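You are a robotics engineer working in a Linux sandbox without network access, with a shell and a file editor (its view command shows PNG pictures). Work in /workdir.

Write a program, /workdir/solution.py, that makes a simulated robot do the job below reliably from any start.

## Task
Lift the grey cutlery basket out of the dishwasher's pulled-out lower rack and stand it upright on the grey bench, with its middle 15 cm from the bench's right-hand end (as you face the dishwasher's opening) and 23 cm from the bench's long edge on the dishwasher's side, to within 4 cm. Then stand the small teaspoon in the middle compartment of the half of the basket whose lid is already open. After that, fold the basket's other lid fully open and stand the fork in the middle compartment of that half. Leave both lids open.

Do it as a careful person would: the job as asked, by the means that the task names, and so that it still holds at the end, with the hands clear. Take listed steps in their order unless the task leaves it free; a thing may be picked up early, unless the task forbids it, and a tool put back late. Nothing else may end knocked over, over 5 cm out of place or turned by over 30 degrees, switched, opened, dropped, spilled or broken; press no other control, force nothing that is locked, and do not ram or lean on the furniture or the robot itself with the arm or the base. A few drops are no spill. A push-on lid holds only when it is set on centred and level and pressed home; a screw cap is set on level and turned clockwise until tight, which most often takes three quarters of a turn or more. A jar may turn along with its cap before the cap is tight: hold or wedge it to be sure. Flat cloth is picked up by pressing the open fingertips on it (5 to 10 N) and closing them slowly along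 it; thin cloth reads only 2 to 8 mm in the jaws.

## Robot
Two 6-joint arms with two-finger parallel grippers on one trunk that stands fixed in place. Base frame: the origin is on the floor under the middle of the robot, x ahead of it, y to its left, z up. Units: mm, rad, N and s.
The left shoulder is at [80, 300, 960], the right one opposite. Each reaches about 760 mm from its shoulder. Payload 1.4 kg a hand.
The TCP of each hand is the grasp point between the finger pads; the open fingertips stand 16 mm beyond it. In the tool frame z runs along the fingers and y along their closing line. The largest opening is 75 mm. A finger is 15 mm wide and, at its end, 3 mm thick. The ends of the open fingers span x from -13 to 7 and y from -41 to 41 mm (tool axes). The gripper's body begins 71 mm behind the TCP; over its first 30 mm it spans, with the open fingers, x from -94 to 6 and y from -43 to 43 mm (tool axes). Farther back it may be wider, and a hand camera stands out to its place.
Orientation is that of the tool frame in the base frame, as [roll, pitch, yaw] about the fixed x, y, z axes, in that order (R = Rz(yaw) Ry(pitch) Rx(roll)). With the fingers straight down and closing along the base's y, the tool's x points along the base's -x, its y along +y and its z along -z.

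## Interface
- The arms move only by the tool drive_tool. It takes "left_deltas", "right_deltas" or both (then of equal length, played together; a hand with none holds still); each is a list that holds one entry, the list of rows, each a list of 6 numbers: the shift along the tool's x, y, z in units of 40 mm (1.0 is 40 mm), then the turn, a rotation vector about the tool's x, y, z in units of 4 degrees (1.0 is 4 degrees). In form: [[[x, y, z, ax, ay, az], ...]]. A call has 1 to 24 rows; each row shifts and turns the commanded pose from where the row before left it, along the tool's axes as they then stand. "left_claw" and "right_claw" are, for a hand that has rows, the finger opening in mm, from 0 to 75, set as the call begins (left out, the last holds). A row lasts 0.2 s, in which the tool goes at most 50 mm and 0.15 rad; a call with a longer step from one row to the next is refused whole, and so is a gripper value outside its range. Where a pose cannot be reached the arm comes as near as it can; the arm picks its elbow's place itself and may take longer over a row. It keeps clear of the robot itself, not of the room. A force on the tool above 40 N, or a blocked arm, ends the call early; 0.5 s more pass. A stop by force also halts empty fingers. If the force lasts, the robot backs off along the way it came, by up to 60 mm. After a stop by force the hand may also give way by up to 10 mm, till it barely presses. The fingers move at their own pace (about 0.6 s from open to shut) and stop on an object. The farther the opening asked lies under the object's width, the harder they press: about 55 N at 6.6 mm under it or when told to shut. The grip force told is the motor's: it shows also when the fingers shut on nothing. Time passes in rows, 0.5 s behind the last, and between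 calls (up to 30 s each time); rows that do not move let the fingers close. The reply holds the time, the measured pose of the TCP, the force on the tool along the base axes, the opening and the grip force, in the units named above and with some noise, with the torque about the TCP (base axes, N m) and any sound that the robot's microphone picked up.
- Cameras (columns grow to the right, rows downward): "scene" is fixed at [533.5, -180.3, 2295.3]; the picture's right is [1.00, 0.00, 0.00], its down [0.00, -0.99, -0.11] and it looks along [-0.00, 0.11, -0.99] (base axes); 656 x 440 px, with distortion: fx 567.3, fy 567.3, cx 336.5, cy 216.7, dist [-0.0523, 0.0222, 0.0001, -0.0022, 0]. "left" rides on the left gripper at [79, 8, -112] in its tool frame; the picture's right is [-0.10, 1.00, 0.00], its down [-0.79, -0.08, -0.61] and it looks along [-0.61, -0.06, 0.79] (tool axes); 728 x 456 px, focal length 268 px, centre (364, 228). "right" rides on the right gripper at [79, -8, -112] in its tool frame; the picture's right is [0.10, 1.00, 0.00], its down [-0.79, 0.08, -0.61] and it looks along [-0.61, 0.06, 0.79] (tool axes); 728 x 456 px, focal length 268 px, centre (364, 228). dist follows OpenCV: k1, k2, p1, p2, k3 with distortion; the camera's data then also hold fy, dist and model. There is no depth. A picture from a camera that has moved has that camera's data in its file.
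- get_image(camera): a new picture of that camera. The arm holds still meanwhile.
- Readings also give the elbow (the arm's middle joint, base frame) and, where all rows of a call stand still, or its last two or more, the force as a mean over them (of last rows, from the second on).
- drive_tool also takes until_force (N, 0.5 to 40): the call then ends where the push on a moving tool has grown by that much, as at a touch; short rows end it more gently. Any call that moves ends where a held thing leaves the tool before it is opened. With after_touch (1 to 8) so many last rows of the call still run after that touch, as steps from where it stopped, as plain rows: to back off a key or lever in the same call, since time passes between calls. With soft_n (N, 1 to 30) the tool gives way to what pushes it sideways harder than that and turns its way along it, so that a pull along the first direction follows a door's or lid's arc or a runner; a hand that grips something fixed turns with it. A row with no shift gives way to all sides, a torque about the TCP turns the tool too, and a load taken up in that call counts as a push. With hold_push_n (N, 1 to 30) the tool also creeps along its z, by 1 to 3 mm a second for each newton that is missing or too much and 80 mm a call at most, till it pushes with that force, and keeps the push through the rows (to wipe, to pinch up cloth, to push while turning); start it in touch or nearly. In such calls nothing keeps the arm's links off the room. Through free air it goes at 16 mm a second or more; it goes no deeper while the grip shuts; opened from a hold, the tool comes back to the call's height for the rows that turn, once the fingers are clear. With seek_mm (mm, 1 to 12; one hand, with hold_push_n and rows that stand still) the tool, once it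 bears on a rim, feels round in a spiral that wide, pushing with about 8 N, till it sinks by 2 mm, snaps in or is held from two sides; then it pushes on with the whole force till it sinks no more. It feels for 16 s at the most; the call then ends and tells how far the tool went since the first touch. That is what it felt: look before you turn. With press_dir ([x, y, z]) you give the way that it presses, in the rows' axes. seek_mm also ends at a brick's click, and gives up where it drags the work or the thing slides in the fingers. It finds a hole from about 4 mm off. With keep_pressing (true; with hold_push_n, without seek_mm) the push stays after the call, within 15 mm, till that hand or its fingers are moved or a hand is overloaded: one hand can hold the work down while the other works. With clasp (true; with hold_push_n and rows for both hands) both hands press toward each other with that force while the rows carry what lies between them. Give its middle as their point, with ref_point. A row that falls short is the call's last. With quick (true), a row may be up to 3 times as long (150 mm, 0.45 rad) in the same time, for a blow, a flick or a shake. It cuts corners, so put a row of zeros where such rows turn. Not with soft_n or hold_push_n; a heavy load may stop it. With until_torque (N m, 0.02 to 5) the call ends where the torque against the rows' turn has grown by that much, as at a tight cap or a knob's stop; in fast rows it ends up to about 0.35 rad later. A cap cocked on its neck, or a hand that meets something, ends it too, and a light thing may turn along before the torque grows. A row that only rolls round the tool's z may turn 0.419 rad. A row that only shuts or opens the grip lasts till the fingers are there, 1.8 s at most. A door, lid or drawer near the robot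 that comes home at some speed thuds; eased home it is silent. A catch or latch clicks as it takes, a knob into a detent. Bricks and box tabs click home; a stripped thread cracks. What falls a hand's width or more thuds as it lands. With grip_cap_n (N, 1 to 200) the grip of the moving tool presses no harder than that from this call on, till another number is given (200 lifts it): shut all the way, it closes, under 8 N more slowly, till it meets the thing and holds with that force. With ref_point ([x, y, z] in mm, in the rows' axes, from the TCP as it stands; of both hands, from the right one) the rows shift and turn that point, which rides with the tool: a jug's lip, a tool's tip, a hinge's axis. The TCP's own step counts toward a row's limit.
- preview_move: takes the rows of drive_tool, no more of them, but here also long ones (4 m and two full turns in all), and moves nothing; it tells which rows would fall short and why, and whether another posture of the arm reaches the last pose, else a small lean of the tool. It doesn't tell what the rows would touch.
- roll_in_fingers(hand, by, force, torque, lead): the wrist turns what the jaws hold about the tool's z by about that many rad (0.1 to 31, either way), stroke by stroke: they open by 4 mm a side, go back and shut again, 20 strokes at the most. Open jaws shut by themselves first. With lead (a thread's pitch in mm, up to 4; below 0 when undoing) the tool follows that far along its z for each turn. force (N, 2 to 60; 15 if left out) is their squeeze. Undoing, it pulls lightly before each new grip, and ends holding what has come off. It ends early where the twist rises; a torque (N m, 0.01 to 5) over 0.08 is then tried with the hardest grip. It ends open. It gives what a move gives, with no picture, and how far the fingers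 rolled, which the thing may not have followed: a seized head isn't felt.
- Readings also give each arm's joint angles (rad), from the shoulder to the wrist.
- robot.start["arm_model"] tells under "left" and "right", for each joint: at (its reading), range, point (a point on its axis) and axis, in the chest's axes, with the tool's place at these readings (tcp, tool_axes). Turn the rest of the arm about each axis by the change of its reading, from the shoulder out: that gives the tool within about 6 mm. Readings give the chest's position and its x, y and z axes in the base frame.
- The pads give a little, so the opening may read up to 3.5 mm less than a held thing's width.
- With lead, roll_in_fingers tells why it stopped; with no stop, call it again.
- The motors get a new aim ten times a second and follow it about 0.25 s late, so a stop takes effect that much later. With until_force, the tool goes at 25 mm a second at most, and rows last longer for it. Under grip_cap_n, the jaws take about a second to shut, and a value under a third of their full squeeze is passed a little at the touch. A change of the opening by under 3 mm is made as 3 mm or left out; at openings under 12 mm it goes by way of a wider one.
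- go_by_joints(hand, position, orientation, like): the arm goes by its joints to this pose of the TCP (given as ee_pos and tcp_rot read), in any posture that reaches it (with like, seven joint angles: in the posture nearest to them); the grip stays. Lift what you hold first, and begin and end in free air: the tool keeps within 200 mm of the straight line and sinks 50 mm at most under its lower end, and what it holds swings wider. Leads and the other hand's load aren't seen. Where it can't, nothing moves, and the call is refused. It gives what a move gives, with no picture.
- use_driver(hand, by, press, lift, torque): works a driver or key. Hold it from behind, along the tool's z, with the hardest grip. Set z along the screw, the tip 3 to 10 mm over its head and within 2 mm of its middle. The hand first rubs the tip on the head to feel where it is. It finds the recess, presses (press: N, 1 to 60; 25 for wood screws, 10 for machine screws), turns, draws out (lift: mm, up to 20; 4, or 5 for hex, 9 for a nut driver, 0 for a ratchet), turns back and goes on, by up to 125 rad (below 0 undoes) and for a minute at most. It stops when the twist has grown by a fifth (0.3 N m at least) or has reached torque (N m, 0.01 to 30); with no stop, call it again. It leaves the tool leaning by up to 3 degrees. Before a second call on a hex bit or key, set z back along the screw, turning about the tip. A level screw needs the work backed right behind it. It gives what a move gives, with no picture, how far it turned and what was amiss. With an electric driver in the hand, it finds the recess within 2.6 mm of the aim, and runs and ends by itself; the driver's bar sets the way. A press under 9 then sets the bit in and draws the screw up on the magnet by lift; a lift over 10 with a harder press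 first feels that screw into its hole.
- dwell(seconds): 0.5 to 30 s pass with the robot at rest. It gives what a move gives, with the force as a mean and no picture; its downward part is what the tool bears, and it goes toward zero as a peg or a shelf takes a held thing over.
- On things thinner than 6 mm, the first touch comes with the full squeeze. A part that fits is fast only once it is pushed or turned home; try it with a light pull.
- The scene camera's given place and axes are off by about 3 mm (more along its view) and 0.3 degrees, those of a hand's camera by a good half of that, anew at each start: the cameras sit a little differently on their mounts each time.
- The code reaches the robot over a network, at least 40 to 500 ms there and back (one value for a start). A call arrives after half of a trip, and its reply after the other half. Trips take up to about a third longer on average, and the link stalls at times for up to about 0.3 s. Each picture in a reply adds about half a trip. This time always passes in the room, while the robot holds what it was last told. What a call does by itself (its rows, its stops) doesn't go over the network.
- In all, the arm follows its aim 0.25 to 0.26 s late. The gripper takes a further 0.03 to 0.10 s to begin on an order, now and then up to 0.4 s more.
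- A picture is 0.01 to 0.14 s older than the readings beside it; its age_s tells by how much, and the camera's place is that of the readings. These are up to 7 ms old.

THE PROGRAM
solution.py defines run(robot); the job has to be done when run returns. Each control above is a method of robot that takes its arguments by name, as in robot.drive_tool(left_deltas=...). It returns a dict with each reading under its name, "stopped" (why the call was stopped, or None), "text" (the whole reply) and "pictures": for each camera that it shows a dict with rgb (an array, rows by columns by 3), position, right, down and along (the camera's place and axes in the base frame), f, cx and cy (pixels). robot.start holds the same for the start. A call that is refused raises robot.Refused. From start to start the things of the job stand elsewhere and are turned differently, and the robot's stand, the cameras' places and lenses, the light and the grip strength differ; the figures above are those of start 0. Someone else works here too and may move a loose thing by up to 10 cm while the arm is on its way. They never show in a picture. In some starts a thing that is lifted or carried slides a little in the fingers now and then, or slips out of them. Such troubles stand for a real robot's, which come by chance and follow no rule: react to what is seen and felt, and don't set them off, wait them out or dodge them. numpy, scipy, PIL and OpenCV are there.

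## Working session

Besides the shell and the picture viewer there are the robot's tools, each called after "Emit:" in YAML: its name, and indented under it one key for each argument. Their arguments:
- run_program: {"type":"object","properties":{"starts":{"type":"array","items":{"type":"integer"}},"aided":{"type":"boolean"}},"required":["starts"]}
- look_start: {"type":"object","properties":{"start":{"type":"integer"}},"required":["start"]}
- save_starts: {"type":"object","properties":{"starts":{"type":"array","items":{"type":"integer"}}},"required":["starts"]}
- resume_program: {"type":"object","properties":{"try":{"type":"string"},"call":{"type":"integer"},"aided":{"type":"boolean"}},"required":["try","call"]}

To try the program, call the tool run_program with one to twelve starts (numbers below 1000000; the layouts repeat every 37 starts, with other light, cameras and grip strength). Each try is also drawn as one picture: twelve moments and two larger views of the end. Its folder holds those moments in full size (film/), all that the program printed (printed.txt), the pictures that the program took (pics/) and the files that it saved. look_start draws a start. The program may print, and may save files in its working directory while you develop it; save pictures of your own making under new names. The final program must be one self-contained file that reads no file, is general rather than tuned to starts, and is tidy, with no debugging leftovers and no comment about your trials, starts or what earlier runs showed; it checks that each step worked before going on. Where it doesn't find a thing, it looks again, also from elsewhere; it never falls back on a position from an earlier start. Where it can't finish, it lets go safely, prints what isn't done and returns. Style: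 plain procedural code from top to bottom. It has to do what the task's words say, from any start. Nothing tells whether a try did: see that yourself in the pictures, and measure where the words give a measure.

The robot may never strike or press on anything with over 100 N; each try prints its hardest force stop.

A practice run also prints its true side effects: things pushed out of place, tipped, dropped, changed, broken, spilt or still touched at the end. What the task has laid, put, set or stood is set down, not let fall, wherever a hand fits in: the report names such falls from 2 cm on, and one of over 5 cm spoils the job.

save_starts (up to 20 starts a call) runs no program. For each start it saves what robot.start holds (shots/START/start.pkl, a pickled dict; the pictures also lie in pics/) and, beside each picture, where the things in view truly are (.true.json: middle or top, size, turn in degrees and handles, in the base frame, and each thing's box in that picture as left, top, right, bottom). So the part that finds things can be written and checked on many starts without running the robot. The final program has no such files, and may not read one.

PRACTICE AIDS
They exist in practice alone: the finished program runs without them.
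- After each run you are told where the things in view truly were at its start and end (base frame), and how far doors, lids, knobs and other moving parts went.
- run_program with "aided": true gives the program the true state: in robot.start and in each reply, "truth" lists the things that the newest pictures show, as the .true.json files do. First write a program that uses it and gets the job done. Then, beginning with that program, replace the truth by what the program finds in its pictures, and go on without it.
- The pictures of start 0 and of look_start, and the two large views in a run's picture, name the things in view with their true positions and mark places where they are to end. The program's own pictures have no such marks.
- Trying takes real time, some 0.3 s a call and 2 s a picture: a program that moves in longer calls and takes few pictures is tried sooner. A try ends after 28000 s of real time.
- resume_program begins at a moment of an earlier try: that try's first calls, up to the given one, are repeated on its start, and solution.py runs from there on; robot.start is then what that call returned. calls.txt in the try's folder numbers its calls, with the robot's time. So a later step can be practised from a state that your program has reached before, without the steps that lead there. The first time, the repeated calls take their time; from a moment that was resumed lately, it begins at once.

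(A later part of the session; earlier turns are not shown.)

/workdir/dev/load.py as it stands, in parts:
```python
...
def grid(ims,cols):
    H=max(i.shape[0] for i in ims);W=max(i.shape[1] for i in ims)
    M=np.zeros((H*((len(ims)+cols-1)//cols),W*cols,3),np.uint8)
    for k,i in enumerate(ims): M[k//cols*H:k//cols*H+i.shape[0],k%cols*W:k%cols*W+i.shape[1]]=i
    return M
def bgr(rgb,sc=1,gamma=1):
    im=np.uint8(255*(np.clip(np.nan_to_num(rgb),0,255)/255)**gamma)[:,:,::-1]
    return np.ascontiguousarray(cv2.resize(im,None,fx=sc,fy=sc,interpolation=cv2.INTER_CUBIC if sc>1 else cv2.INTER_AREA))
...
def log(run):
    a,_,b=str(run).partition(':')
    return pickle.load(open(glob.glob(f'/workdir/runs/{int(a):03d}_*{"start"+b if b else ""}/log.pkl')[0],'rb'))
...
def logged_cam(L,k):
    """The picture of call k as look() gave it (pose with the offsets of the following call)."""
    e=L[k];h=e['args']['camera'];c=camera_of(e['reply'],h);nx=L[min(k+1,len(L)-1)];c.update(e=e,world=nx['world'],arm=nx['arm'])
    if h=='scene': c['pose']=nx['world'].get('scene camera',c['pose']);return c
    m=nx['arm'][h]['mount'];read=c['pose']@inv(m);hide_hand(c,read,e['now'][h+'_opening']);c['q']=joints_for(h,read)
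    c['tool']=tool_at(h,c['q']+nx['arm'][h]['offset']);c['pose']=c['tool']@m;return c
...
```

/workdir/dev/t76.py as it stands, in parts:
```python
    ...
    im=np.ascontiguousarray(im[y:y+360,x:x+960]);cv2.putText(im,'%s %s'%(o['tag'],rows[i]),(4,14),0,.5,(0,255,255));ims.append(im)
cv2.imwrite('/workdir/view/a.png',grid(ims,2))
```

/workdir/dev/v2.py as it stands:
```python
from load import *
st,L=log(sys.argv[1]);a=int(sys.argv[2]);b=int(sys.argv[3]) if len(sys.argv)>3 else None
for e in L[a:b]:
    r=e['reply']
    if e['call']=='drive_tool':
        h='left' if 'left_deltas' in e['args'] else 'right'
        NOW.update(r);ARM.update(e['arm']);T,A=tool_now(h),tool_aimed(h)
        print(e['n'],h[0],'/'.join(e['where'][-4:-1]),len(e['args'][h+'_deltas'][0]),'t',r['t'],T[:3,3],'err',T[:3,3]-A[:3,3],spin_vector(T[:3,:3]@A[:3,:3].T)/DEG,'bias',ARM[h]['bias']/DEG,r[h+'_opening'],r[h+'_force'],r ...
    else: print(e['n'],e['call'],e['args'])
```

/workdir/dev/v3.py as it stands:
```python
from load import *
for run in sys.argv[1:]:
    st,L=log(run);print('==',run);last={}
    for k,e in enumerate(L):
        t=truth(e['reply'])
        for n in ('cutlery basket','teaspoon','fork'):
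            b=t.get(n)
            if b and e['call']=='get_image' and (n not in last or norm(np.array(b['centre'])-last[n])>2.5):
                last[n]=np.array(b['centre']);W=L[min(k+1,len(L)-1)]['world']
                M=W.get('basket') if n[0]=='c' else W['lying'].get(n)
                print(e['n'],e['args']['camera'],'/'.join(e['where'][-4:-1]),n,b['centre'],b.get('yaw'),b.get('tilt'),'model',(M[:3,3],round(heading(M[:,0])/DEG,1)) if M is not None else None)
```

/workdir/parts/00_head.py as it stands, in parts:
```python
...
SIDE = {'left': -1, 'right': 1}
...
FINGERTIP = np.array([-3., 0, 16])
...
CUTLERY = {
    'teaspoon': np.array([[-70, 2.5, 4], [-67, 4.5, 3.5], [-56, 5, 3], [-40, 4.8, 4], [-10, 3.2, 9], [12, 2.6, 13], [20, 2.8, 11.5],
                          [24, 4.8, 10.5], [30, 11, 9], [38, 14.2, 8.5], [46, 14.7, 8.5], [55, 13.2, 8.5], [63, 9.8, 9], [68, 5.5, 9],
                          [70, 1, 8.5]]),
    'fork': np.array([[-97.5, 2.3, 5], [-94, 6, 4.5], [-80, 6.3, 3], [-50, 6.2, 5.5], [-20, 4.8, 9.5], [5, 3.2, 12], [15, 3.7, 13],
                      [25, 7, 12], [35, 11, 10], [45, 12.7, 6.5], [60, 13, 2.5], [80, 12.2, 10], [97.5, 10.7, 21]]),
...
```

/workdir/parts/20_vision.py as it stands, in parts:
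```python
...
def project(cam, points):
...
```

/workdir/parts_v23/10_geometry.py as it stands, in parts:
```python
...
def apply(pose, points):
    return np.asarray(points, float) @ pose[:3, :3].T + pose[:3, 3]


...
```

```bash
cd /workdir; grep -n -B14 -A3 -m2 "Setback" runs/025_start49/printed.txt | cut -c1-260; echo ======; grep -n -B14 -A3 -m2 "Setback" runs/025_start64/printed.txt | cut -c1-260; echo =====; head -40 runs/025_start60/printed.txt | cut -c1-260
```

```text
23-basket seen [-0.2 -6.8 -3.2] [83.  -5.6 24. ]
24-lid -1 88.75 0.8020547
25-basket off by [ 1.  13.8  0.1]
26-teaspoon options 12l64/-48 12l56/-48 10l74/-48 [-43.9 -48.5 -45.5]
27-relay teaspoon 36.0 left [391.1 133.5 710. ] -149.5 [-0.7  0.  -0.7] 0.0
28-teaspoon seen [388.5 108.8 707. ] 74.88171937595182
29-teaspoon tracked [385.4 102.4 703.9] 74.51042239835843 0.37698573406670044
30-69 touch l t 143.0 p [375.7  68.3 722.1] err [-0.4 -0.3  5.7] [-0.2  0.  -0. ] F [-0.9, 2.0, 5.8] open 49.9
31-sits [-35.9  -1.3  18.3] [-35.1   0.   14.6] 7.3
32-in hand 0.35 [ 2.8  0.  -1.6] [-0.1  0.2  0.3]
33-basket off by [ 0.6 13.8  0.1]
34-teaspoon options 12l64/-48 12l56/-48 10l74/-48 [ 21.8 -31.   30. ]
35-teaspoon seen [384.8 134.7 711.1] -150.74167713638423
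36-teaspoon tracked [384.  132.9 710.4] -150.8387758725854 0.0339347655369891
37:Setback: the teaspoon is not where it was
38-   at call 97 t 186.3 ['stand_piece', 'pick_up']
39-find teaspoon [358.4 181.3 710. ] [('teaspoon', np.float64(0.43), array([355., 173.])), ('fork', np.float64(0.18), array([244., 125.])), ('fork', np.float64(0.13), array([270.,  93.])), ('fork', np.float64(0.09), array([418., 324.]))]
40-basket off by [ 1.  13.7  0.1]
41-teaspoon options 12l64/-48 12l56/-48 10l74/-48 [30.   2.5 30. ]
42-teaspoon seen [352.7 172.9 703.9] -158.7047001502093
43-teaspoon tracked [353.1 177.1 703.1] -157.5907516174184 0.2993199228898235
44-118 touch l t 231.6 p [399.9 197.2 718.4] err [-1.6  0.2  6.5] [-0.   0.8  0.2] F [-5.8, 0.3, 4.8] open 50.1
45-sits [-51.1  -0.3  15.4] [-52.3   0.   18.8] 7.5
46-in hand 0.61 [-3.4 -0.  -0.3] [-0.2  0.1  0.3]
47:Setback: the left arm was stopped: stopped in row 7 (left hand): the held thing left the tool; the commanded pose is now the measured one
48-   at call 123 t 238.5 ['stand_piece', 'put_in_basket', 'poise_piece', 'measure_basket', 'look_from', 'travel', 'drive']
49-find teaspoon [357.  143.3 710. ] [('fork', np.float64(0.43), array([321., 271.])), ('teaspoon', np.float64(0.4), array([356., 138.]))]
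50-basket off by [-0.1 14.   0.1]
======
35-teaspoon seen [542.3 278.2 711.2] -73.33926433201458
36-teaspoon tracked [538.7 281.9 708. ] -76.34508219261345 0.2257481828177897
37-106 touch l t 185.8 p [528.  332.6 728.3] err [ 1.7 -0.2  7.5] [-0.3 -0.3 -0. ] F [-6.0, -2.3, 4.8] open 49.9
38-sits [-51.7   1.9  20.4] [-52.3   0.   18.8] 7.0
39-in hand 0.67 [ 2.2 -1.9 -0.2] [ 0.5  0.  -1.8]
40-basket seen [0.8 2.8 2.1] [73.1 -0.3 23. ]
41-in hand 0.34 [-13.5  -0.2   0.4] [-0.3  0.  -0.7]
42-basket seen [ 1.6  1.5 -0.9] [75.1 14.  24. ]
43-standing 11.983184814453125 [-52.7  -2.1 137.7]
44-basket seen [-1.9 -2.3 -0.2] [74.8 15.6 24. ]
45-120 foot [-58.5  -0.7 137.5] l t 204.1 p [394.7  12.1 973.1] err [-0.9  0.9 -0.4] [0.3 0.4 0.2] F [3.7, 0.3, 1.1] open 6.4
46-124 foot [-57.7   0.3 103. ] l t 207.7 p [395.4  11.5 938.6] err [-0.1  0.2  0.2] [0.1 0.2 0.1] F [-2.4, -0.3, -1.3] open 6.4
47-125 foot [-57.8  -1.   65.5] l t 209.2 p [394.2  11.9 901.1] err [-1.3  0.6  2.7] [-0.1  0.1  0.2] F [-1.4, 1.0, 1.9] open 6.4
48-126 foot [-57.6  -0.8  29.3] l t 210.6 p [395.   11.3 864.9] err [-0.5  0.1  1.5] [-0.1  0.2  0.2] F [-2.3, 0.8, 1.7] open 6.4
49:Setback: the left arm was stopped: stopped in row 1 (left hand): the held thing left the tool; the commanded pose is now the measured one
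50-   at call 127 t 211.9 ['stand_piece', 'put_in_basket', 'sink_to_touch', 'glide', 'drive']
51-find teaspoon [278.2 187.5 710. ] [('fork', np.float64(0.47), array([360., 208.])), ('fork', np.float64(0.18), array([249., 182.])), ('fork', np.float64(0.11), array([466., 236.]))]
52-find teaspoon [366.5 207.1 710. ] [('fork', np.float64(0.47), array([365., 210.])), ('fork', np.float64(0.08), array([445.,  50.]))]
53-find teaspoon [ 326.3 -174.1  710. ] [('teaspoon', np.float64(0.17), array([ 301., -121.])), ('fork', np.float64(0.16), array([ 473., -217.])), ('fork', np.float64(0.13), array([ 383., -149.])), ('fork', np.float64(0.13), array([ 318., -266.]))]
54-find teaspoon [ 301.4 -121.4  714.7] [('fork', np.float64(0.14), array([ 408., -194.])), ('fork', np.float64(0.1), array([ 308., -265.])), ('teaspoon', np.float64(0.1), array([ 296., -128.])), ('teaspoon', np.float64(0.08), array([ 442., -210.]))]
55-find teaspoon [ 408.  -193.6  708.2] [('fork', np.float64(0.2), array([ 476., -180.])), ('fork', np.float64(0.17), array([ 390., -149.])), ('teaspoon', np.float64(0.17), array([ 458., -272.])), ('teaspoon', np.float64(0.14), array([ 294., -127.])), ('teaspo
56-find teaspoon [ 458.1 -272.   714.4] [('fork', np.float64(0.31), array([ 478., -185.])), ('fork', np.float64(0.14), array([ 396., -151.])), ('fork', np.float64(0.12), array([ 349., -192.]))]
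57-find teaspoon [ 396.2 -151.   700.9] [('fork', np.float64(0.17), array([ 386., -267.])), ('fork', np.float64(0.17), array([ 387., -153.])), ('teaspoon', np.float64(0.14), array([ 474., -244.])), ('fork', np.float64(0.14), array([ 330., -202.])), ('teaspoon'
58-find teaspoon [325.  166.6 710. ] [('fork', np.float64(0.2), array([363., 207.])), ('fork', np.float64(0.1), array([264., 186.]))]
59-find teaspoon [555. 167. 710.] [('fork', np.float64(0.37), array([370., 210.])), ('fork', np.float64(0.12), array([527.,  31.])), ('fork', np.float64(0.09), array([464., 236.])), ('fork', np.float64(0.09), array([475., 215.]))]
60-find teaspoon [527.4  31.1 712.7] []
61-find teaspoon [324.7 336.6 710. ] [('fork', np.float64(0.18), array([259., 199.])), ('fork', np.float64(0.11), array([261., 236.]))]
62-find teaspoon [554.7 337.  710. ] []
63-find teaspoon [325.3 -23.4 710. ] [('fork', np.float64(0.11), array([264., 170.])), ('teaspoon', np.float64(0.1), array([313., 136.]))]
64-find teaspoon [555.3 -23.  710. ] []
65:Setback: the teaspoon is not to be seen on the bench
66-   at call 163 t 333.3 ['stand_piece']
67-find teaspoon [366.4 207.  710. ] [('fork', np.float64(0.44), array([366., 210.])), ('fork', np.float64(0.1), array([455., 233.])), ('fork', np.float64(0.08), array([476., 214.]))]
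68-find teaspoon [ 325.5 -173.5  710. ] [('fork', np.float64(0.11), array([ 436., -202.])), ('teaspoon', np.float64(0.1), array([ 378., -139.]))]
=====
find teaspoon [ 547.1 -155.5  710. ] [('teaspoon', np.float64(0.36), array([ 545., -157.])), ('teaspoon', np.float64(0.13), array([406., -15.]))]
find fork [419.8   9.7 710. ] [('teaspoon', np.float64(0.49), array([ 546., -153.])), ('fork', np.float64(0.33), array([420.,  13.]))]
basket off by [ 127.4 -383.2  127. ]
stand [ 261.6 -285.7  710. ] 10.100000000000009 worth -0.269287109375 -0.269287109375 3
carry right [-57.   0.   0.] 1.0 8.0 [ 327.6 -201.6  710. ] -125.00000000000001 19.284307712985814
room for teaspoon 36.0 36.0 38.03624
room for fork 36.0 36.0 55.980576
basket seen [-11.2  -9.3   2.7] [ 59.8 -77.2  24. ]
lid 1 0.25 0.8127536
27 lifted r t 75.5 p [ 349.7 -697.3 1217.4] err [  1.5  -3.1 -35.5] [4.6 3.4 0.1] F [-2.6, 4.4, -7.8] open 13.3
30 foot miss [ -9.5  -1.8 204.6] r t 87.6 p [ 339.4 -184.3 1126.1] err [ -1.3  -1.3 -12.1] [-0.2  2.2 -0.4] F [-2.9, -0.6, -4.4] open 13.3
held miss [ 9.3  3.5 -0. ] -1.494718718568458
32 foot miss [ -7.1  -1.8 192.1] r t 88.8 p [ 332.6 -187.8 1113.6] err [  1.6  -1.6 -10.3] [-0.1  2.3 -0.8] F [4.4, -0.4, -0.3] open 13.3
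33 foot miss [ -9.   -2.2 131.4] r t 90.3 p [ 330.2 -188.1 1053. ] err [-0.8 -1.9 -9.2] [-0.1  2.2 -0.8] F [0.2, -0.9, -0.3] open 13.3
held miss [-0.3  1.2 -0. ] 0.45582922507604123
35 foot miss [-9.9 -0.6 77.2] r t 91.9 p [ 328.2 -188.   998.8] err [-3.3 -0.5 -7.2] [-0.   1.8 -0.4] F [-0.1, 1.0, 1.7] open 13.3
36 foot miss [-9.2 -1.1 30. ] r t 93.3 p [ 328.9 -188.4  951.6] err [-2.5 -0.9 -7.4] [-0.1  1.8 -0.6] F [-0.1, -0.4, 0.9] open 13.3
44 touch r t 99.5 p [ 329.8 -189.6  932.4] err [-1.6 -2.1  5.4] [-0.5 -3.1  0.8] F [0.0, 0.5, 6.5] open 13.3
45 righted r t 101.7 p [ 311.8 -213.5  930. ] err [-2.2 -1.1 12.2] [ 0.5 -3.8  2.3] F [2.6, 3.0, -0.1] open 13.3
47 let go r t 104.0 p [ 309.7 -213.9  931.6] err [-2.  -0.3  1.6] [ 0.3 -0.1  0.5] F [0.5, 0.6, 0.4] open 36.2
Setback: the right arm was stopped: stopped in row 4 (right hand): the arm was blocked (forearm on something outside); the commanded pose is now the measured one
   at call 48 t 105.4 ['place_basket', 'set_basket_down', 'glide', 'drive']
basket off by [38.3 39.6  0. ]
shift 38 38 27.395277334996045 right [  0.  35. 203.] [ 0.   0.2 -1. ] room -0.946685791015625
basket seen None [ 14.5 -19.5   7. ]
Setback: the right hand does not see the basket where it was
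   at call 55 t 118.2 ['place_basket', 'shift_basket', 'measure_basket', 'confirm_basket']
basket off by [37.5 41.4  0.1]
shift 38 38 29.999999999999996 right [  0. -35. 203.] [ 0.  0. -1.] room -1.2777557373046875
basket seen None [11.1 -5.5  6. ]
Setback: the right hand does not see the basket where it was
   at call 60 t 124.4 ['place_basket', 'shift_basket', 'measure_basket', 'confirm_basket']
basket off by [38.  40.1  0.1]
shift 38 38 29.999999999999996 right [  0.  35. 203.] [ 0.  0. -1.] room -0.93194580078125
basket seen None [13.4  1.   7. ]
Setback: the right hand does not see the basket where it was
   at call 65 t 129.0 ['place_basket', 'shift_basket', 'measure_basket', 'confirm_basket']
basket off by [37.8 40.8  0.1]
shift 38 38 29.999999999999996 right [  0. -35. 203.] [ 0.  0. -1.] room -1.01263427734375
basket seen None [11.9 -2.   5. ]
```

```bash
cd /workdir && for s in 37 42 45 51 91; do echo == $s; grep -A1 "Setback" runs/025_start$s/printed.txt | cut -c1-220; done
```

```text
== 37
Setback: the left arm was stopped: stopped in row 7 (left hand): the held thing left the tool; the commanded pose is now the measured one
   at call 78 t 173.6 ['stand_piece', 'pick_up', 'glide', 'drive']
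== 42
Setback: the fork cannot be taken that way
   at call 189 t 405.7 ['stand_piece', 'pick_up']
--
Setback: the right arm finds no free way
   at call 217 t 461.6 ['stand_piece', 'put_in_basket', 'poise_piece', 'measure_basket', 'look_from', 'travel']
== 45
Setback: the teaspoon is not where it was
   at call 97 t 192.0 ['stand_piece', 'pick_up']
== 51
Setback: the left hand does not hold the teaspoon: it is 0.0 mm open
   at call 75 t 156.9 ['stand_piece', 'pick_up', 'take_hold', 'check_grip']
--
Setback: the left hand does not hold the teaspoon: it is 0.0 mm open
   at call 98 t 214.9 ['stand_piece', 'pick_up', 'take_hold', 'check_grip']
--
Setback: the teaspoon cannot be taken that way
   at call 109 t 259.3 ['stand_piece', 'pick_up']
--
Setback: the teaspoon cannot be taken that way
   at call 114 t 286.2 ['stand_piece', 'pick_up']
--
Setback: the left arm was stopped: stopped in row 1 (left hand): the held thing left the tool; the commanded pose is now the measured one
   at call 146 t 342.5 ['stand_piece', 'lay_down', 'sink_to_touch', 'glide', 'drive']
== 91
Setback: the fork cannot be taken that way
   at call 157 t 298.3 ['stand_piece', 'pick_up']
```

```bash
cd /workdir && sed -n 49,85p runs/025_start49/printed.txt | cut -c1-230; python3 dev/v3.py 25:60 | tail -30
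```

```text
find teaspoon [357.  143.3 710. ] [('fork', np.float64(0.43), array([321., 271.])), ('teaspoon', np.float64(0.4), array([356., 138.]))]
basket off by [-0.1 14.   0.1]
teaspoon options 12l64/-48 12l56/-48 10l74/-48 [30.  -5.4 30. ]
teaspoon seen [351.3 134.  705.8] -160.58972498605775
teaspoon tracked [351.  137.4 705. ] -159.03930975980967 0.2793115319349204
153 touch l t 296.2 p [403.5 154.  719.5] err [ 3.6 -2.1  9.7] [ 0.  -0.9  0.2] F [-5.8, 2.8, 3.7] open 50.1
sits [-55.    1.8  14.6] [-52.3   0.   18.8] 7.5
in hand 0.24 [ 1.7 -5.5  0.1] [ 0.  -0.1 -3.4]
basket seen [ -1.  -13.7   3. ] [79.9  9.2 24. ]
in hand 0.22 [-0.8 -4.5 -0. ] [ 0.9 -0.1 -0.4]
basket seen [ 4.4 -0.4  2.4] [74.  28.3 24. ]
standing 12.101655960083008 [-53.7  -6.2 137.5]
Setback: the teaspoon does not fit in as it is held
   at call 161 t 309.4 ['stand_piece', 'put_in_basket', 'poise_piece']
While coming free: the left arm was stopped: stopped in row 1 (left hand): the held thing left the tool; the commanded pose is now the measured one
find teaspoon [360.9 132.1 710. ] [('fork', np.float64(0.43), array([322., 270.])), ('teaspoon', np.float64(0.42), array([361., 126.])), ('fork', np.float64(0.11), array([239., 216.]))]
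basket off by [ 0.5 13.9  0.1]
teaspoon options 12l64/-48 12l56/-48 10l74/-48 [30.  -6.9 30. ]
teaspoon seen [357.6 121.9 706.7] -156.55100784154004
teaspoon tracked [355.2 126.2 705.5] -155.59592060229156 0.23784451065855738
202 touch l t 386.0 p [403.  148.4 718.8] err [0.1 0.6 8.6] [0.1 0.2 0.4] F [-7.7, 1.8, 4.5] open 49.9
sits [-53.2   0.8  13.4] [-52.3   0.   18.8] 7.5
in hand 0.73 [ 1.7 -0.1  0.2] [ 0.1 -0.  -0. ]
basket seen [-0.6 -8.1  0.2] [72.9 -4.3 24. ]
in hand 0.16 [-1.  -1.3 -0.2] [ 0.2 -0.1  0.2]
basket seen [ 1.2 -5.6  4.1] [74.5 18.2 24. ]
standing 12.127471923828125 [-53.2  -7.9 137.8]
Setback: the teaspoon does not fit in as it is held
   at call 210 t 397.6 ['stand_piece', 'put_in_basket', 'poise_piece']
While coming free: the left arm was stopped: stopped in row 12 (left hand): the held thing left the tool; the commanded pose is now the measured one
find teaspoon [349.7 134.8 710. ] [('fork', np.float64(0.44), array([322., 270.])), ('teaspoon', np.float64(0.41), array([348., 127.])), ('teaspoon', np.float64(0.11), array([243., 223.]))]
basket off by [ 0.3 13.9  0.1]
teaspoon options 12l64/-48 12l56/-48 10l74/-48 [30. 30. 30.]
teaspoon seen [344.2 124.2 702.3] -110.47288203137774
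teaspoon tracked [349.4 128.3 703.3] -110.01347971014447 0.3334749391442481
236 touch l t 452.4 p [364.9 174.  720.7] err [-1.5 -0.8  5.2] [-0.3  0.4  0.1] F [-1.6, 1.5, 4.8] open 49.5
sits [-49.4   1.3  17.3] [-49.5   0.   18.1] 7.2
== 25:60
3 scene get_bearings/survey/look_from_above cutlery basket [361.0, -695.0, 946.0] 120.0 0 model (array([ 363.1, -690.8,  837. ]), np.float64(120.2))
3 scene get_bearings/survey/look_from_above teaspoon [547.0, -156.0, 717.0] -123.0 0 model None
3 scene get_bearings/survey/look_from_above fork [419.0, 12.0, 721.0] 76.0 0 model None
31 scene place_basket/set_basket_down/sight_held_basket cutlery basket [335.0, -188.0, 1019.0] -126.0 12 model (array([ 351.8, -700.1,  839.7]), np.float64(120.2))
34 scene place_basket/set_basket_down/sight_held_basket cutlery basket [326.0, -191.0, 946.0] -124.0 12 model (array([ 351.8, -700.1,  839.7]), np.float64(120.2))
52 scene place_basket/find_basket/look_from_above cutlery basket [275.0, -284.0, 853.0] -161.0 21 model (array([ 274. , -268.1,  710. ]), np.float64(-160.0))
```

View /workdir/runs/025_start60/film.png

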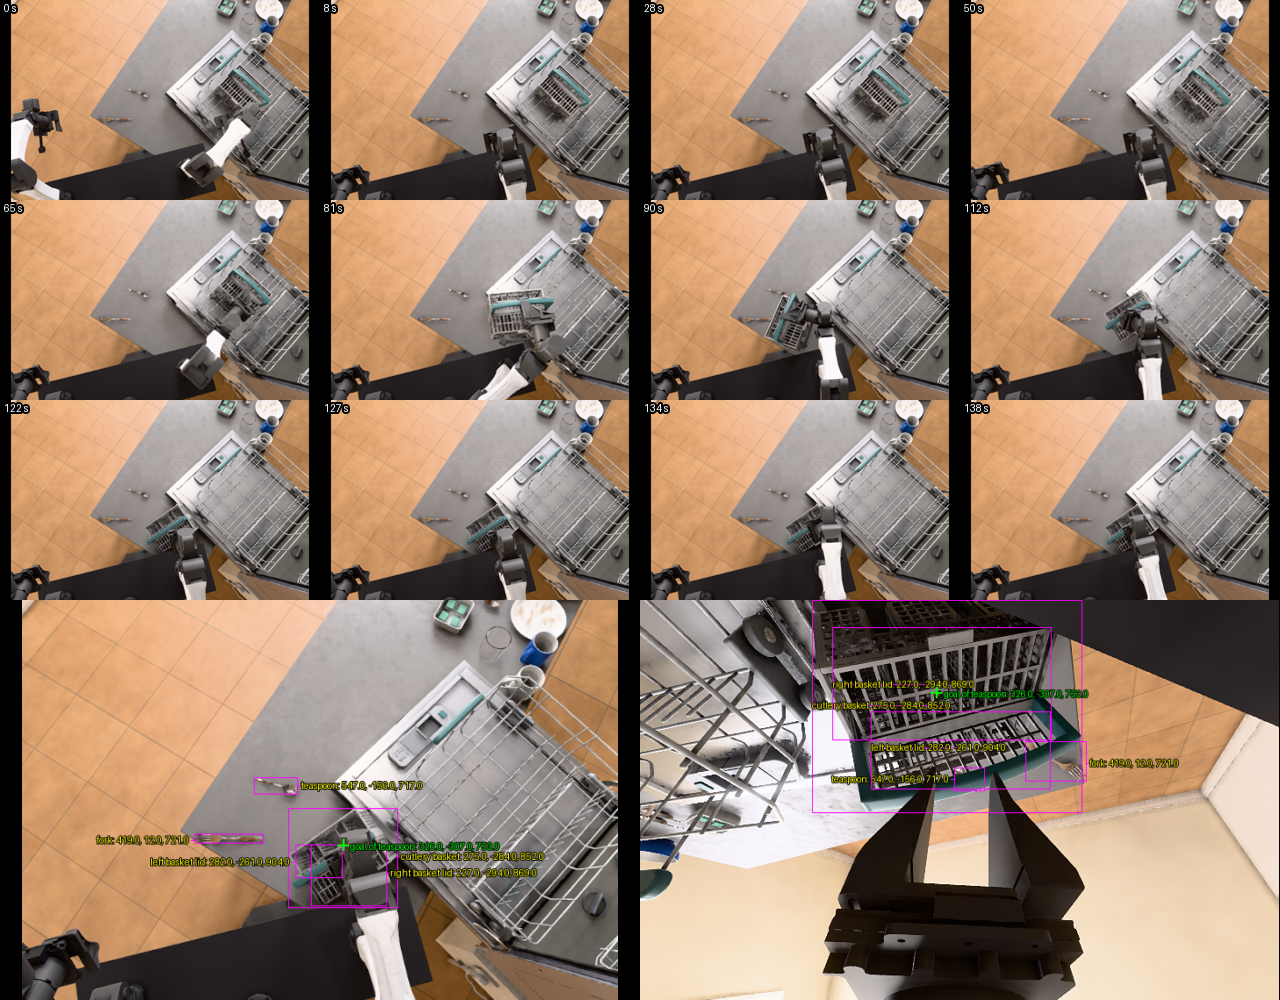

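```bash
cd /workdir && python3 dev/v2.py 25:60 43 53 | cut -c1-260; cat dev/load.py; sed -n 85,110p runs/025_start49/printed.txt | cut -c1-230
```

```text
44 r set_basket_down/sink_to_touch/glide 1 t 99.5 [ 329.8 -189.6  932.4] err [-1.6 -2.1  5.4] [-0.5 -3.1  0.8] bias [-0.2 -0.2  0.1  0.3 -0.4  0.2] 13.3 [0.0, 0.5, 6.5]  
45 r place_basket/set_basket_down/glide 8 t 101.7 [ 311.8 -213.5  930. ] err [-2.2 -1.1 12.2] [ 0.5 -3.8  2.3] bias [-0.2 -0.2  0.1  0.3 -0.4  0.2] 13.3 [2.6, 3.0, -0.1]  
46 r place_basket/set_basket_down/let_go 2 t 102.6 [ 310.  -213.8  931.3] err [-1.8 -0.2  1.3] [ 0.2 -0.2  0.5] bias [-0.2 -0.2  0.1  0.3 -0.4  0.2] 13.3 [1.7, 1.5, -3.4]  
47 r set_basket_down/let_go/set_claw 3 t 104.0 [ 309.7 -213.9  931.6] err [-2.  -0.3  1.6] [ 0.3 -0.1  0.5] bias [-0.2 -0.2  0.1  0.3 -0.4  0.2] 36.2 [0.5, 0.6, 0.4]  
48 r place_basket/set_basket_down/glide 4 t 105.4 [ 294.7 -240.3  931.7] err [ 6.6 11.2 -2.7] [-0.6 -0.8 -0.2] bias [-0.2 -0.2  0.1  0.3 -0.4  0.2] 36.5 [-0.3, -1.6, 1.5] stopped in row 4 (right hand): the arm was blocked (forearm on something outside); the co
49 r recover/come_free/retrace 2 t 106.4 [ 306.  -223.8  930.1] err [ 0.1 -0.8 -1. ] [ 0.3  0.6 -0.1] bias [0. 0. 0. 0. 0. 0.] 36.5 [-2.1, -1.6, 2.6]  
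50 r look_from_above/park/travel 24 t 112.4 [ 302.9 -265.2 1055.1] err [107.2  28.4 -21.2] [ 26.2 -12.   -7.3] bias [0. 0. 0. 0. 0. 0.] 35.7 [-0.4, 0.4, -5.2]  
51 r look_from_above/park/travel 7 t 114.4 [ 195.9 -295.7 1075.1] err [ 0.1 -2.2 -1.2] [ 0.3 -0.1  0. ] bias [0. 0. 0. 0. 0. 0.] 34.8 [0.0, -1.1, -1.1]  
52 get_image {'camera': 'scene'}
53 r measure_basket/look_from/travel 13 t 118.2 [ 192.5 -312.6  953.2] err [-0.3 -2.  -1.2] [0.3 0.8 0.2] bias [0. 0. 0. 0. 0. 0.] 34.8 [1.8, 1.9, 2.6]  
"""Loads the parts into one namespace, for offline tests."""
import glob,pickle,json,sys,time
for f in sorted(glob.glob('/workdir/parts/[0-9]*.py')): exec(compile(open(f).read(),f,'exec'))
np.set_printoptions(precision=1,suppress=True,linewidth=170)
def shot(s):
    st=pickle.load(open(f'/workdir/shots/{s}/start.pkl','rb'));t={}
    for c in ('left','right','scene'): t.update({x['name']:x for x in json.load(open(f'/workdir/shots/{s}/pics/000_{c}.true.json'))['things']})
    return st,t
def grid(ims,cols):
    H=max(i.shape[0] for i in ims);W=max(i.shape[1] for i in ims)
    M=np.zeros((H*((len(ims)+cols-1)//cols),W*cols,3),np.uint8)
    for k,i in enumerate(ims): M[k//cols*H:k//cols*H+i.shape[0],k%cols*W:k%cols*W+i.shape[1]]=i
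    return M
def bgr(rgb,sc=1,gamma=1):
    im=np.uint8(255*(np.clip(np.nan_to_num(rgb),0,255)/255)**gamma)[:,:,::-1]
    return np.ascontiguousarray(cv2.resize(im,None,fx=sc,fy=sc,interpolation=cv2.INTER_CUBIC if sc>1 else cv2.INTER_AREA))
def draw(img,c,P,col=(0,0,255),sc=1):
    P=np.asarray(P,float);Q=np.concatenate([np.linspace(a,b,12) for a,b in zip(P,P[1:])]) if len(P)>1 else P
    ok=apply(inv(c['pose']),Q)[:,2]>5
    uv=(project(c,Q[ok])+.5)*sc-.5
    if len(uv)>1: cv2.polylines(img,[np.int32(np.clip(uv,-1e4,1e4)*16)],False,col,1,cv2.LINE_AA,4)
    elif len(uv): cv2.circle(img,tuple(np.int32(uv[0]*16).tolist()),32,col,-1,cv2.LINE_AA,4)
def ticks(im,x0,y0,res,step=20):
    im=np.ascontiguousarray(im)
    for x in range(int(np.ceil(x0/step)*step),int(x0+im.shape[1]*res),step):
        cv2.putText(im,str(x),(int((x-x0)/res),10),0,.35,(0,255,255))
        for y in range(int(np.ceil(y0/step)*step),int(y0+im.shape[0]*res),step):
            cv2.drawMarker(im,(int((x-x0)/res),int((y-y0)/res)),(0,0,255),cv2.MARKER_CROSS,5);cv2.putText(im,str(y),(0,int((y-y0)/res)),0,.35,(0,255,255))
    return im
def wrapd(a): return (a+180)%360-180
def log(run):
    a,_,b=str(run).partition(':')
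    return pickle.load(open(glob.glob(f'/workdir/runs/{int(a):03d}_*{"start"+b if b else ""}/log.pkl')[0],'rb'))
def shots_of(run):
    st,L=log(run);out=[]
    for e in L:
        if e['call']=='get_image':
            n=e['args']['camera'];c=camera_of(e['reply'],n);c.update(name=n,e=e)
            if n!='scene': NOW.update(e['now']);c['q']=read_joints(n);c['read']=read_pose(n)
            out.append(c)
    return out
def truth(r): return {t['name']:t for t in r.get('truth',[])}
def dots(im,c,P,col=(0,0,255),sc=1):
    for uv in project(c,P): cv2.circle(im,tuple(np.int32(np.clip(((uv+.5)*sc-.5)*16,-3e4,3e4)).tolist()),12,col,-1,cv2.LINE_AA,4)
def draw_basket(im,c,B,sc=1,col=(0,0,255)):
    y=np.linspace(-112.2,112.2,15);z=BAR_MIDDLE+5.7-BAR_BOW*(y/POST)**2
    for x in(-10.2,10.2): draw(im,c,apply(B,np.vstack([[x,-112.2,131],np.c_[0*y+x,y,z],[x,112.2,131]])),col,sc)
    draw(im,c,apply(B,[[81,-112,127],[81,112,127],[-81,112,127],[-81,-112,127],[81,-112,127]]),(0,255,0),sc)
class Replay:
    """Feeds logged pictures to look()."""
    def __init__(s): s.e=None
    def get_image(s,camera): return s.e['reply']
def replay_looks(run):
    st,L=log(run);R=Replay();NOW.update(st);WORLD.update(robot=R,lying={},standing={})
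    c=camera_of(st,'scene');WORLD['washer'],WORLD['basket']=find_dishwasher(c);WORLD['bench']=find_bench(c,WORLD['washer']);WORLD['lids']={1:0,-1:LID_OPEN}
    for h in SIDE: ARM[h]=dict(offset=np.zeros(6),claw=75,load=NO_LOAD,sightings=[],mount=inv(read_pose(h))@camera_of(st,h)['pose'])
    for e in L:
        if e['call']=='get_image' and e['args']['camera']!='scene':
            R.e=e;NOW.update(e['now']);h=e['args']['camera'];c=look(h);c.update(name=h,e=e);yield c
def logged_cam(L,k):
    """The picture of call k as look() gave it (pose with the offsets of the following call)."""
    e=L[k];h=e['args']['camera'];c=camera_of(e['reply'],h);nx=L[min(k+1,len(L)-1)];c.update(e=e,world=nx['world'],arm=nx['arm'])
    if h=='scene': c['pose']=nx['world'].get('scene camera',c['pose']);return c
    m=nx['arm'][h]['mount'];read=c['pose']@inv(m);hide_hand(c,read,e['now'][h+'_opening']);c['q']=joints_for(h,read)
    c['tool']=tool_at(h,c['q']+nx['arm'][h]['offset']);c['pose']=c['tool']@m;return c
def all_cams(run):
    st,L=log(run);return [logged_cam(L,k) for k,e in enumerate(L) if e['call']=='get_image']
def limits(hand,P,boxes,claw,load=NO_LOAD,n=4):
    q=joints_to_reach(hand,P)[None];c,r=arm_balls(hand,q+ARM[hand]['offset'],claw,load);nh=len(hand_balls(claw));out=[]
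    G=np.array([box_distance((boxes[0][k:k+1],boxes[1][k:k+1]),c)[0]-r for k in range(len(boxes[0]))])
    for k in np.argsort(G.min(1))[:n]:
        b=G[k].argmin();nm='hand%s'%hand_balls(claw)[b].round() if b<nh else 'load' if b<nh+len(load) else 'limb%d'%(b-nh-len(load))
        out.append('%.0f %s~box%s'%(G[k,b],nm,(2*boxes[1][k]).round()))
    return ' | '.join(out)+' joints %.0f'%(joint_room(q)[0]/DEG)
def state(L,k):
    e=L[k];WORLD.clear();WORLD.update(e['world']);ARM.update(e['arm']);NOW.update(e['now'])
sits [-49.4   1.3  17.3] [-49.5   0.   18.1] 7.2
Setback: the left arm was stopped: stopped in row 6 (left hand): the held thing left the tool; the commanded pose is now the measured one
   at call 238 t 456.0 ['stand_piece', 'pick_up', 'glide', 'drive']
find teaspoon [343.  139.1 710. ] [('teaspoon', np.float64(0.57), array([338., 129.])), ('teaspoon', np.float64(0.25), array([324.,  40.])), ('teaspoon', np.float64(0.21), array([301.,  45.])), ('fork', np.float64(0.19), array([24
basket off by [ 0.2 13.9  0.1]
teaspoon options 12l64/-48 12l56/-48 10l74/-48 [30. 30. 30.]
teaspoon seen [340.1 131.8 703.6] -111.9202738746762
teaspoon tracked [340.7 136.5 703. ] -112.84975795017436 0.23797368117663184
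262 touch l t 504.4 p [361.7 185.3 719.4] err [0.7 0.5 7.6] [-0.7  0.3  0.3] F [-5.1, 0.8, 6.0] open 49.9
sits [-52.6   1.4  16.2] [-52.3   0.   18.8] 7.5
in hand 0.77 [ 1.3  0.5 -0.2] [0.2 0.  0.8]
basket seen [ -0.1 -14.1   3.4] [78.8 13.3 23. ]
in hand 0.25 [1.3 0.2 0.2] [ 0.2 -0.  -0.9]
basket seen [4.2 0.9 2.6] [74.5 17.9 24. ]
standing 12.220916748046875 [-54.2  -4.5 138.7]
basket seen [-3.2 -3.7 -0.7] [74.1 37.2 24. ]
278 foot [-55.1   2.7 138.8] l t 526.3 p [386.5 -49.7 977.6] err [ 0.7 -0.5 -0.9] [-0.3  0.1  0.2] F [4.3, -1.7, 1.1] open 7.5
280 foot [-55.4   2.  105.1] l t 528.5 p [385.5 -49.8 943.8] err [-0.2 -0.6  0.3] [-0.2 -0.3  0.1] F [-2.7, 2.6, -0.3] open 7.5
281 foot [-56.5   2.1  66.1] l t 530.0 p [386.  -49.5 904.9] err [ 0.2 -0.4  1.4] [-0.  -0.4 -0. ] F [-3.6, 2.5, 1.3] open 7.5
282 foot [-55.9   1.9  31.8] l t 531.4 p [386.  -50.5 870.6] err [ 0.2 -1.3  2.1] [-0.  -0.5 -0.1] F [0.6, -0.5, 2.8] open 7.5
Setback: the left arm was stopped: stopped in row 1 (left hand): the held thing left the tool; the commanded pose is now the measured one
   at call 292 t 539.4 ['stand_piece', 'put_in_basket', 'sink_to_touch', 'glide', 'drive']
find teaspoon [325.5 282.5 710. ] [('fork', np.float64(0.58), array([325., 279.])), ('fork', np.float64(0.24), array([230., 227.])), ('fork', np.float64(0.09), array([294., 306.]))]
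find teaspoon [230.1 227.  711.2] [('fork', np.float64(0.67), array([324., 273.])), ('teaspoon', np.float64(0.22), array([244., 220.])), ('fork', np.float64(0.11), array([410., 328.])), ('fork', np.float64(0.08), array([294., 295.
find teaspoon [ 314.1 -189.7  710. ] [('fork', np.float64(0.17), array([ 330., -219.]))]
find teaspoon [316.3 117.9 710. ] [('fork', np.float64(0.33), array([326., 275.])), ('fork', np.float64(0.14), array([436., -11.])), ('teaspoon', np.float64(0.14), array([236., 245.])), ('teaspoon', np.float64(0.11), array([248., 
```

```bash
cd /workdir && export OMP_NUM_THREADS=1 OPENBLAS_NUM_THREADS=1 && cat > dev/t100.py <<'E'
exec(open('/workdir/dev/load.py').read())
for run in sys.argv[1:]:
    st,L=log(run);print('==',run)
    cur={}
    for k,e in enumerate(L):
        for h in SIDE:
            n=e['arm'][h]['holds']
            if n in CUTLERY:
                if h not in cur: cur[h]=dict(n=n,k=k,t=e['now']['t'],o=[e['now'][h+'_opening']],F=e['now'][h+'_gripper_force'],g=e['arm'][h]['grip'],ev='')
                o=e['reply'].get(h+'_opening');c=cur[h]
                if o is not None and abs(o-c['o'][-1] if not isinstance(c['o'][-1],str) else 9)>0.45: c['o']+=['@%.0f:%s'%(e['reply']['t']-c['t'],e['where'][-3:][0] if e['call']=='drive_tool' else 'img'),o]
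                if e['reply'].get('stopped'): c['ev']+=' STOP(%s %s)'%(e['reply']['stopped'][-75:-45],'/'.join(e['where'][-4:-1]))
            elif h in cur:
                c=cur.pop(h);g=c['g']
                print(c['k'],h[0],c['n'],'slope %.0f at %.0f'%(np.degrees(np.arctan2(-g[2,2],g[0,2])),apply(g,FINGERTIP)[0]),'F',c['F'],'dur %.0f'%(e['now']['t']-c['t']),c['o'],c['ev'])
E
python3 dev/t100.py 25:37 25:42 25:45 25:49 25:51 25:64 25:91 20:53 20:54 20:58 20:62 19:13 19:21 19:30 18:0 18:13 18:8 2>&1 | cut -c1-250; grep -n "grip_cap" -r parts* dev/*.py | head
```

```text
== 25:37
77 l teaspoon slope 56 at -48 F 55.3 dur 4 [7.5, '@2:pick_up', 0.0]  STOP(): the held thing left the too stand_piece/pick_up/glide)
104 l teaspoon slope 98 at -48 F 54.7 dur 18 [1.4] 
136 l teaspoon slope 56 at -48 F 55.7 dur 41 [7.2, '@30:put_in_basket', 0.8] 
198 l fork slope 124 at -25 F 55.2 dur 19 [14.6] 
245 r fork slope 64 at -56 F 54.9 dur 49 [9.4] 
== 25:42
68 l teaspoon slope 116 at -25 F 57.6 dur 22 [6.0] 
100 l teaspoon slope 64 at -48 F 58.0 dur 45 [7.7] 
165 l fork slope 124 at -25 F 58.2 dur 25 [14.9] 
214 r fork slope 48 at -56 F 57.6 dur 29 [10.3] 
260 r fork slope 56 at -72 F 58.3 dur 41 [10.6] 
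== 25:45
32 l fork slope 106 at -56 F 51.5 dur 14 [9.9] 
117 l teaspoon slope 56 at -48 F 51.0 dur 18 [6.3] 
157 l teaspoon slope 56 at -48 F 51.1 dur 32 [7.7] 
227 l fork slope 90 at -56 F 50.6 dur 17 [9.7] 
267 r fork slope 56 at -56 F 50.7 dur 43 [9.7] 
== 25:49
70 l teaspoon slope 132 at -48 F 50.2 dur 17 [7.3] 
119 l teaspoon slope 64 at -48 F 50.8 dur 6 [7.5, '@2:pick_up', 6.8, '@5:look_from', 0.0]  STOP(): the held thing left the too measure_basket/look_from/travel)
154 l teaspoon slope 64 at -48 F 51.1 dur 32 [7.5, '@2:pick_up', 1.0, '@30:sink_to_touch', 0.0]  STOP(): the held thing left the too come_free/sink_to_touch/glide)
203 l teaspoon slope 64 at -48 F 50.4 dur 16 [7.5, '@10:poise_piece', 1.0, '@15:come_free', 0.0]  STOP(): the held thing left the too recover/come_free/retrace)
237 l teaspoon slope 74 at -48 F 51.1 dur 3 [7.2, '@2:pick_up', 0.0]  STOP(): the held thing left the too stand_piece/pick_up/glide)
263 l teaspoon slope 64 at -48 F 51.4 dur 35 [7.5, '@33:sink_to_touch', 0.0]  STOP(): the held thing left the too put_in_basket/sink_to_touch/glide)
== 25:51
131 l teaspoon slope 48 at -48 F 58.2 dur 19 [7.8, '@13:sink_to_touch', 0.3]  STOP(): the held thing left the too lay_down/sink_to_touch/glide)
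170 l teaspoon slope 64 at -48 F 57.3 dur 35 [8.2] 
233 l fork slope 90 at -56 F 58.3 dur 14 [9.2] 
275 r fork slope 64 at -72 F 57.8 dur 32 [9.9] 
== 25:64
72 l teaspoon slope 64 at -48 F 56.9 dur 14 [8.0] 
107 l teaspoon slope 64 at -48 F 56.9 dur 26 [7.0, '@10:look_from', 6.4, '@25:sink_to_touch', 0.0]  STOP(): the held thing left the too put_in_basket/sink_to_touch/glide)
== 25:91
31 l fork slope 124 at -25 F 53.2 dur 19 [15.2] 
105 l teaspoon slope 64 at -48 F 53.3 dur 32 [8.0] 
173 l fork slope 98 at -56 F 52.7 dur 14 [9.9] 
212 r fork slope 56 at -56 F 52.8 dur 37 [9.5] 
== 20:53
34 l fork slope 116 at -56 F 54.6 dur 17 [9.0] 
113 l teaspoon slope 90 at -48 F 53.9 dur 19 [7.8] 
150 l teaspoon slope 56 at -48 F 53.9 dur 41 [7.8] 
240 l fork slope 90 at -56 F 54.4 dur 19 [9.2] 
282 l fork slope 98 at -56 F 54.0 dur 21 [9.7] 
389 r fork slope 56 at -56 F 54.8 dur 35 [9.9] 
== 20:54
30 l fork slope 124 at -25 F 53.1 dur 21 [14.7] 
104 l teaspoon slope 56 at -48 F 52.9 dur 40 [8.0] 
154 l teaspoon slope 56 at -48 F 53.4 dur 39 [8.0] 
204 l teaspoon slope 56 at -48 F 52.8 dur 44 [8.0] 
258 l teaspoon slope 56 at -48 F 52.8 dur 33 [7.8] 
324 l fork slope 132 at -56 F 53.5 dur 13 [8.8] 
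390 l fork slope 106 at -56 F 53.3 dur 3 [9.2, '@2:pick_up', 0.0]  STOP(): the held thing left the too stand_piece/pick_up/glide)
413 l fork slope 90 at -25 F 53.2 dur 13 [8.0] 
453 r fork slope 64 at -56 F 52.6 dur 7 [9.2, '@6:look_from', 0.0]  STOP(): the held thing left the too measure_basket/look_from/travel)
485 l fork slope 132 at -25 F 53.1 dur 14 [7.6] 
559 r fork slope 56 at -56 F 52.6 dur 41 [9.7] 
== 20:58
81 l teaspoon slope 90 at -48 F 51.8 dur 12 [7.8] 
116 l teaspoon slope 56 at -48 F 52.2 dur 35 [7.8] 
195 l fork slope 98 at -56 F 52.1 dur 15 [9.5] 
235 r fork slope 56 at -56 F 52.2 dur 36 [9.5] 
== 20:62
79 l teaspoon slope 132 at -48 F 56.2 dur 21 [7.6] 
114 l teaspoon slope 56 at -48 F 56.1 dur 30 [7.8] 
181 l fork slope 106 at -25 F 55.8 dur 14 [7.8] 
225 r fork slope 56 at -56 F 56.2 dur 33 [9.9] 
== 19:13
81 l teaspoon slope 116 at -25 F 56.2 dur 26 [2.2] 
126 l teaspoon slope 56 at -48 F 56.2 dur 4 [7.2, '@3:pick_up', 0.0]  STOP(): the held thing left the too stand_piece/pick_up/glide)
153 l teaspoon slope 90 at -25 F 56.6 dur 24 [6.4] 
188 l teaspoon slope 56 at -48 F 56.3 dur 51 [8.2] 
254 l fork slope 90 at -56 F 56.2 dur 23 [9.1] 
298 r fork slope 74 at -56 F 55.8 dur 58 [9.1] 
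== 19:21
78 l teaspoon slope 90 at -48 F 52.3 dur 12 [7.4] 
110 l teaspoon slope 56 at -48 F 52.3 dur 33 [7.8, '@14:poise_piece', 7.1] 
170 l fork slope 132 at -56 F 52.1 dur 12 [9.0] 
210 r fork slope 64 at -56 F 51.7 dur 45 [9.2] 
== 19:30
66 l teaspoon slope 48 at -48 F 59.7 dur 23 [7.8] 
113 l teaspoon slope 56 at -48 F 59.9 dur 38 [7.8] 
175 l fork slope 90 at -56 F 60.3 dur 16 [9.4] 
212 r fork slope 56 at -72 F 59.9 dur 37 [10.4] 
281 r fork slope 56 at -72 F 60.1 dur 42 [10.4] 
== 18:0
71 l teaspoon slope 56 at -48 F 55.3 dur 40 [7.8] 
139 l fork slope 124 at -28 F 54.5 dur 18 [14.6] 
211 r fork slope 48 at -56 F 55.3 dur 44 [9.9] 
== 18:13
167 l teaspoon slope 124 at -28 F 56.9 dur 28 [6.2] 
208 l teaspoon slope 56 at -48 F 56.3 dur 20 [7.5, '@13:look_from', 0.8] 
== 18:8
29 l fork slope 98 at -28 F 51.1 dur 15 [8.2] 
99 l teaspoon slope 82 at -28 F 51.0 dur 14 [6.3] 
162 l teaspoon slope 56 at -48 F 51.1 dur 37 [7.8] 
229 l fork slope 90 at -28 F 51.0 dur 21 [8.2] 
284 r fork slope 74 at -56 F 50.9 dur 35 [9.5] 
```

```bash
cd /workdir && export OMP_NUM_THREADS=1 OPENBLAS_NUM_THREADS=1 && cat > dev/v9.py <<'E'
exec(open('/workdir/dev/load.py').read())
# zoom on the fingertips in the first picture after call n
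ims=[]
for a in sys.argv[1].split(','):
    run,n=a.split('/');st,L=log(run);k=next(k for k in range(int(n),len(L)) if L[k]['call']=='get_image' and L[k]['args']['camera']!='scene')
    c=logged_cam(L,k);h=c['name'];uv=project(c,apply(c['tool'],[[0,0,20]]))[0].astype(int)
    im=bgr(c['rgb'][uv[1]-45:uv[1]+30,uv[0]-32:uv[0]+32],5,0.6)
    cv2.putText(im,'%s/%d %.1f'%(run,k,L[k]['now'][h+'_opening']),(4,16),0,.55,(0,255,255),2);ims.append(im)
cv2.imwrite('view/a.png',grid(ims,4))
E
python3 dev/v9.py 25:49/119,25:49/154,25:49/203,25:49/263,25:64/107,25:37/136,25:91/105,25:51/170,25:42/100,20:54/104,20:58/116,20:62/114
```

```text
(no output)
```

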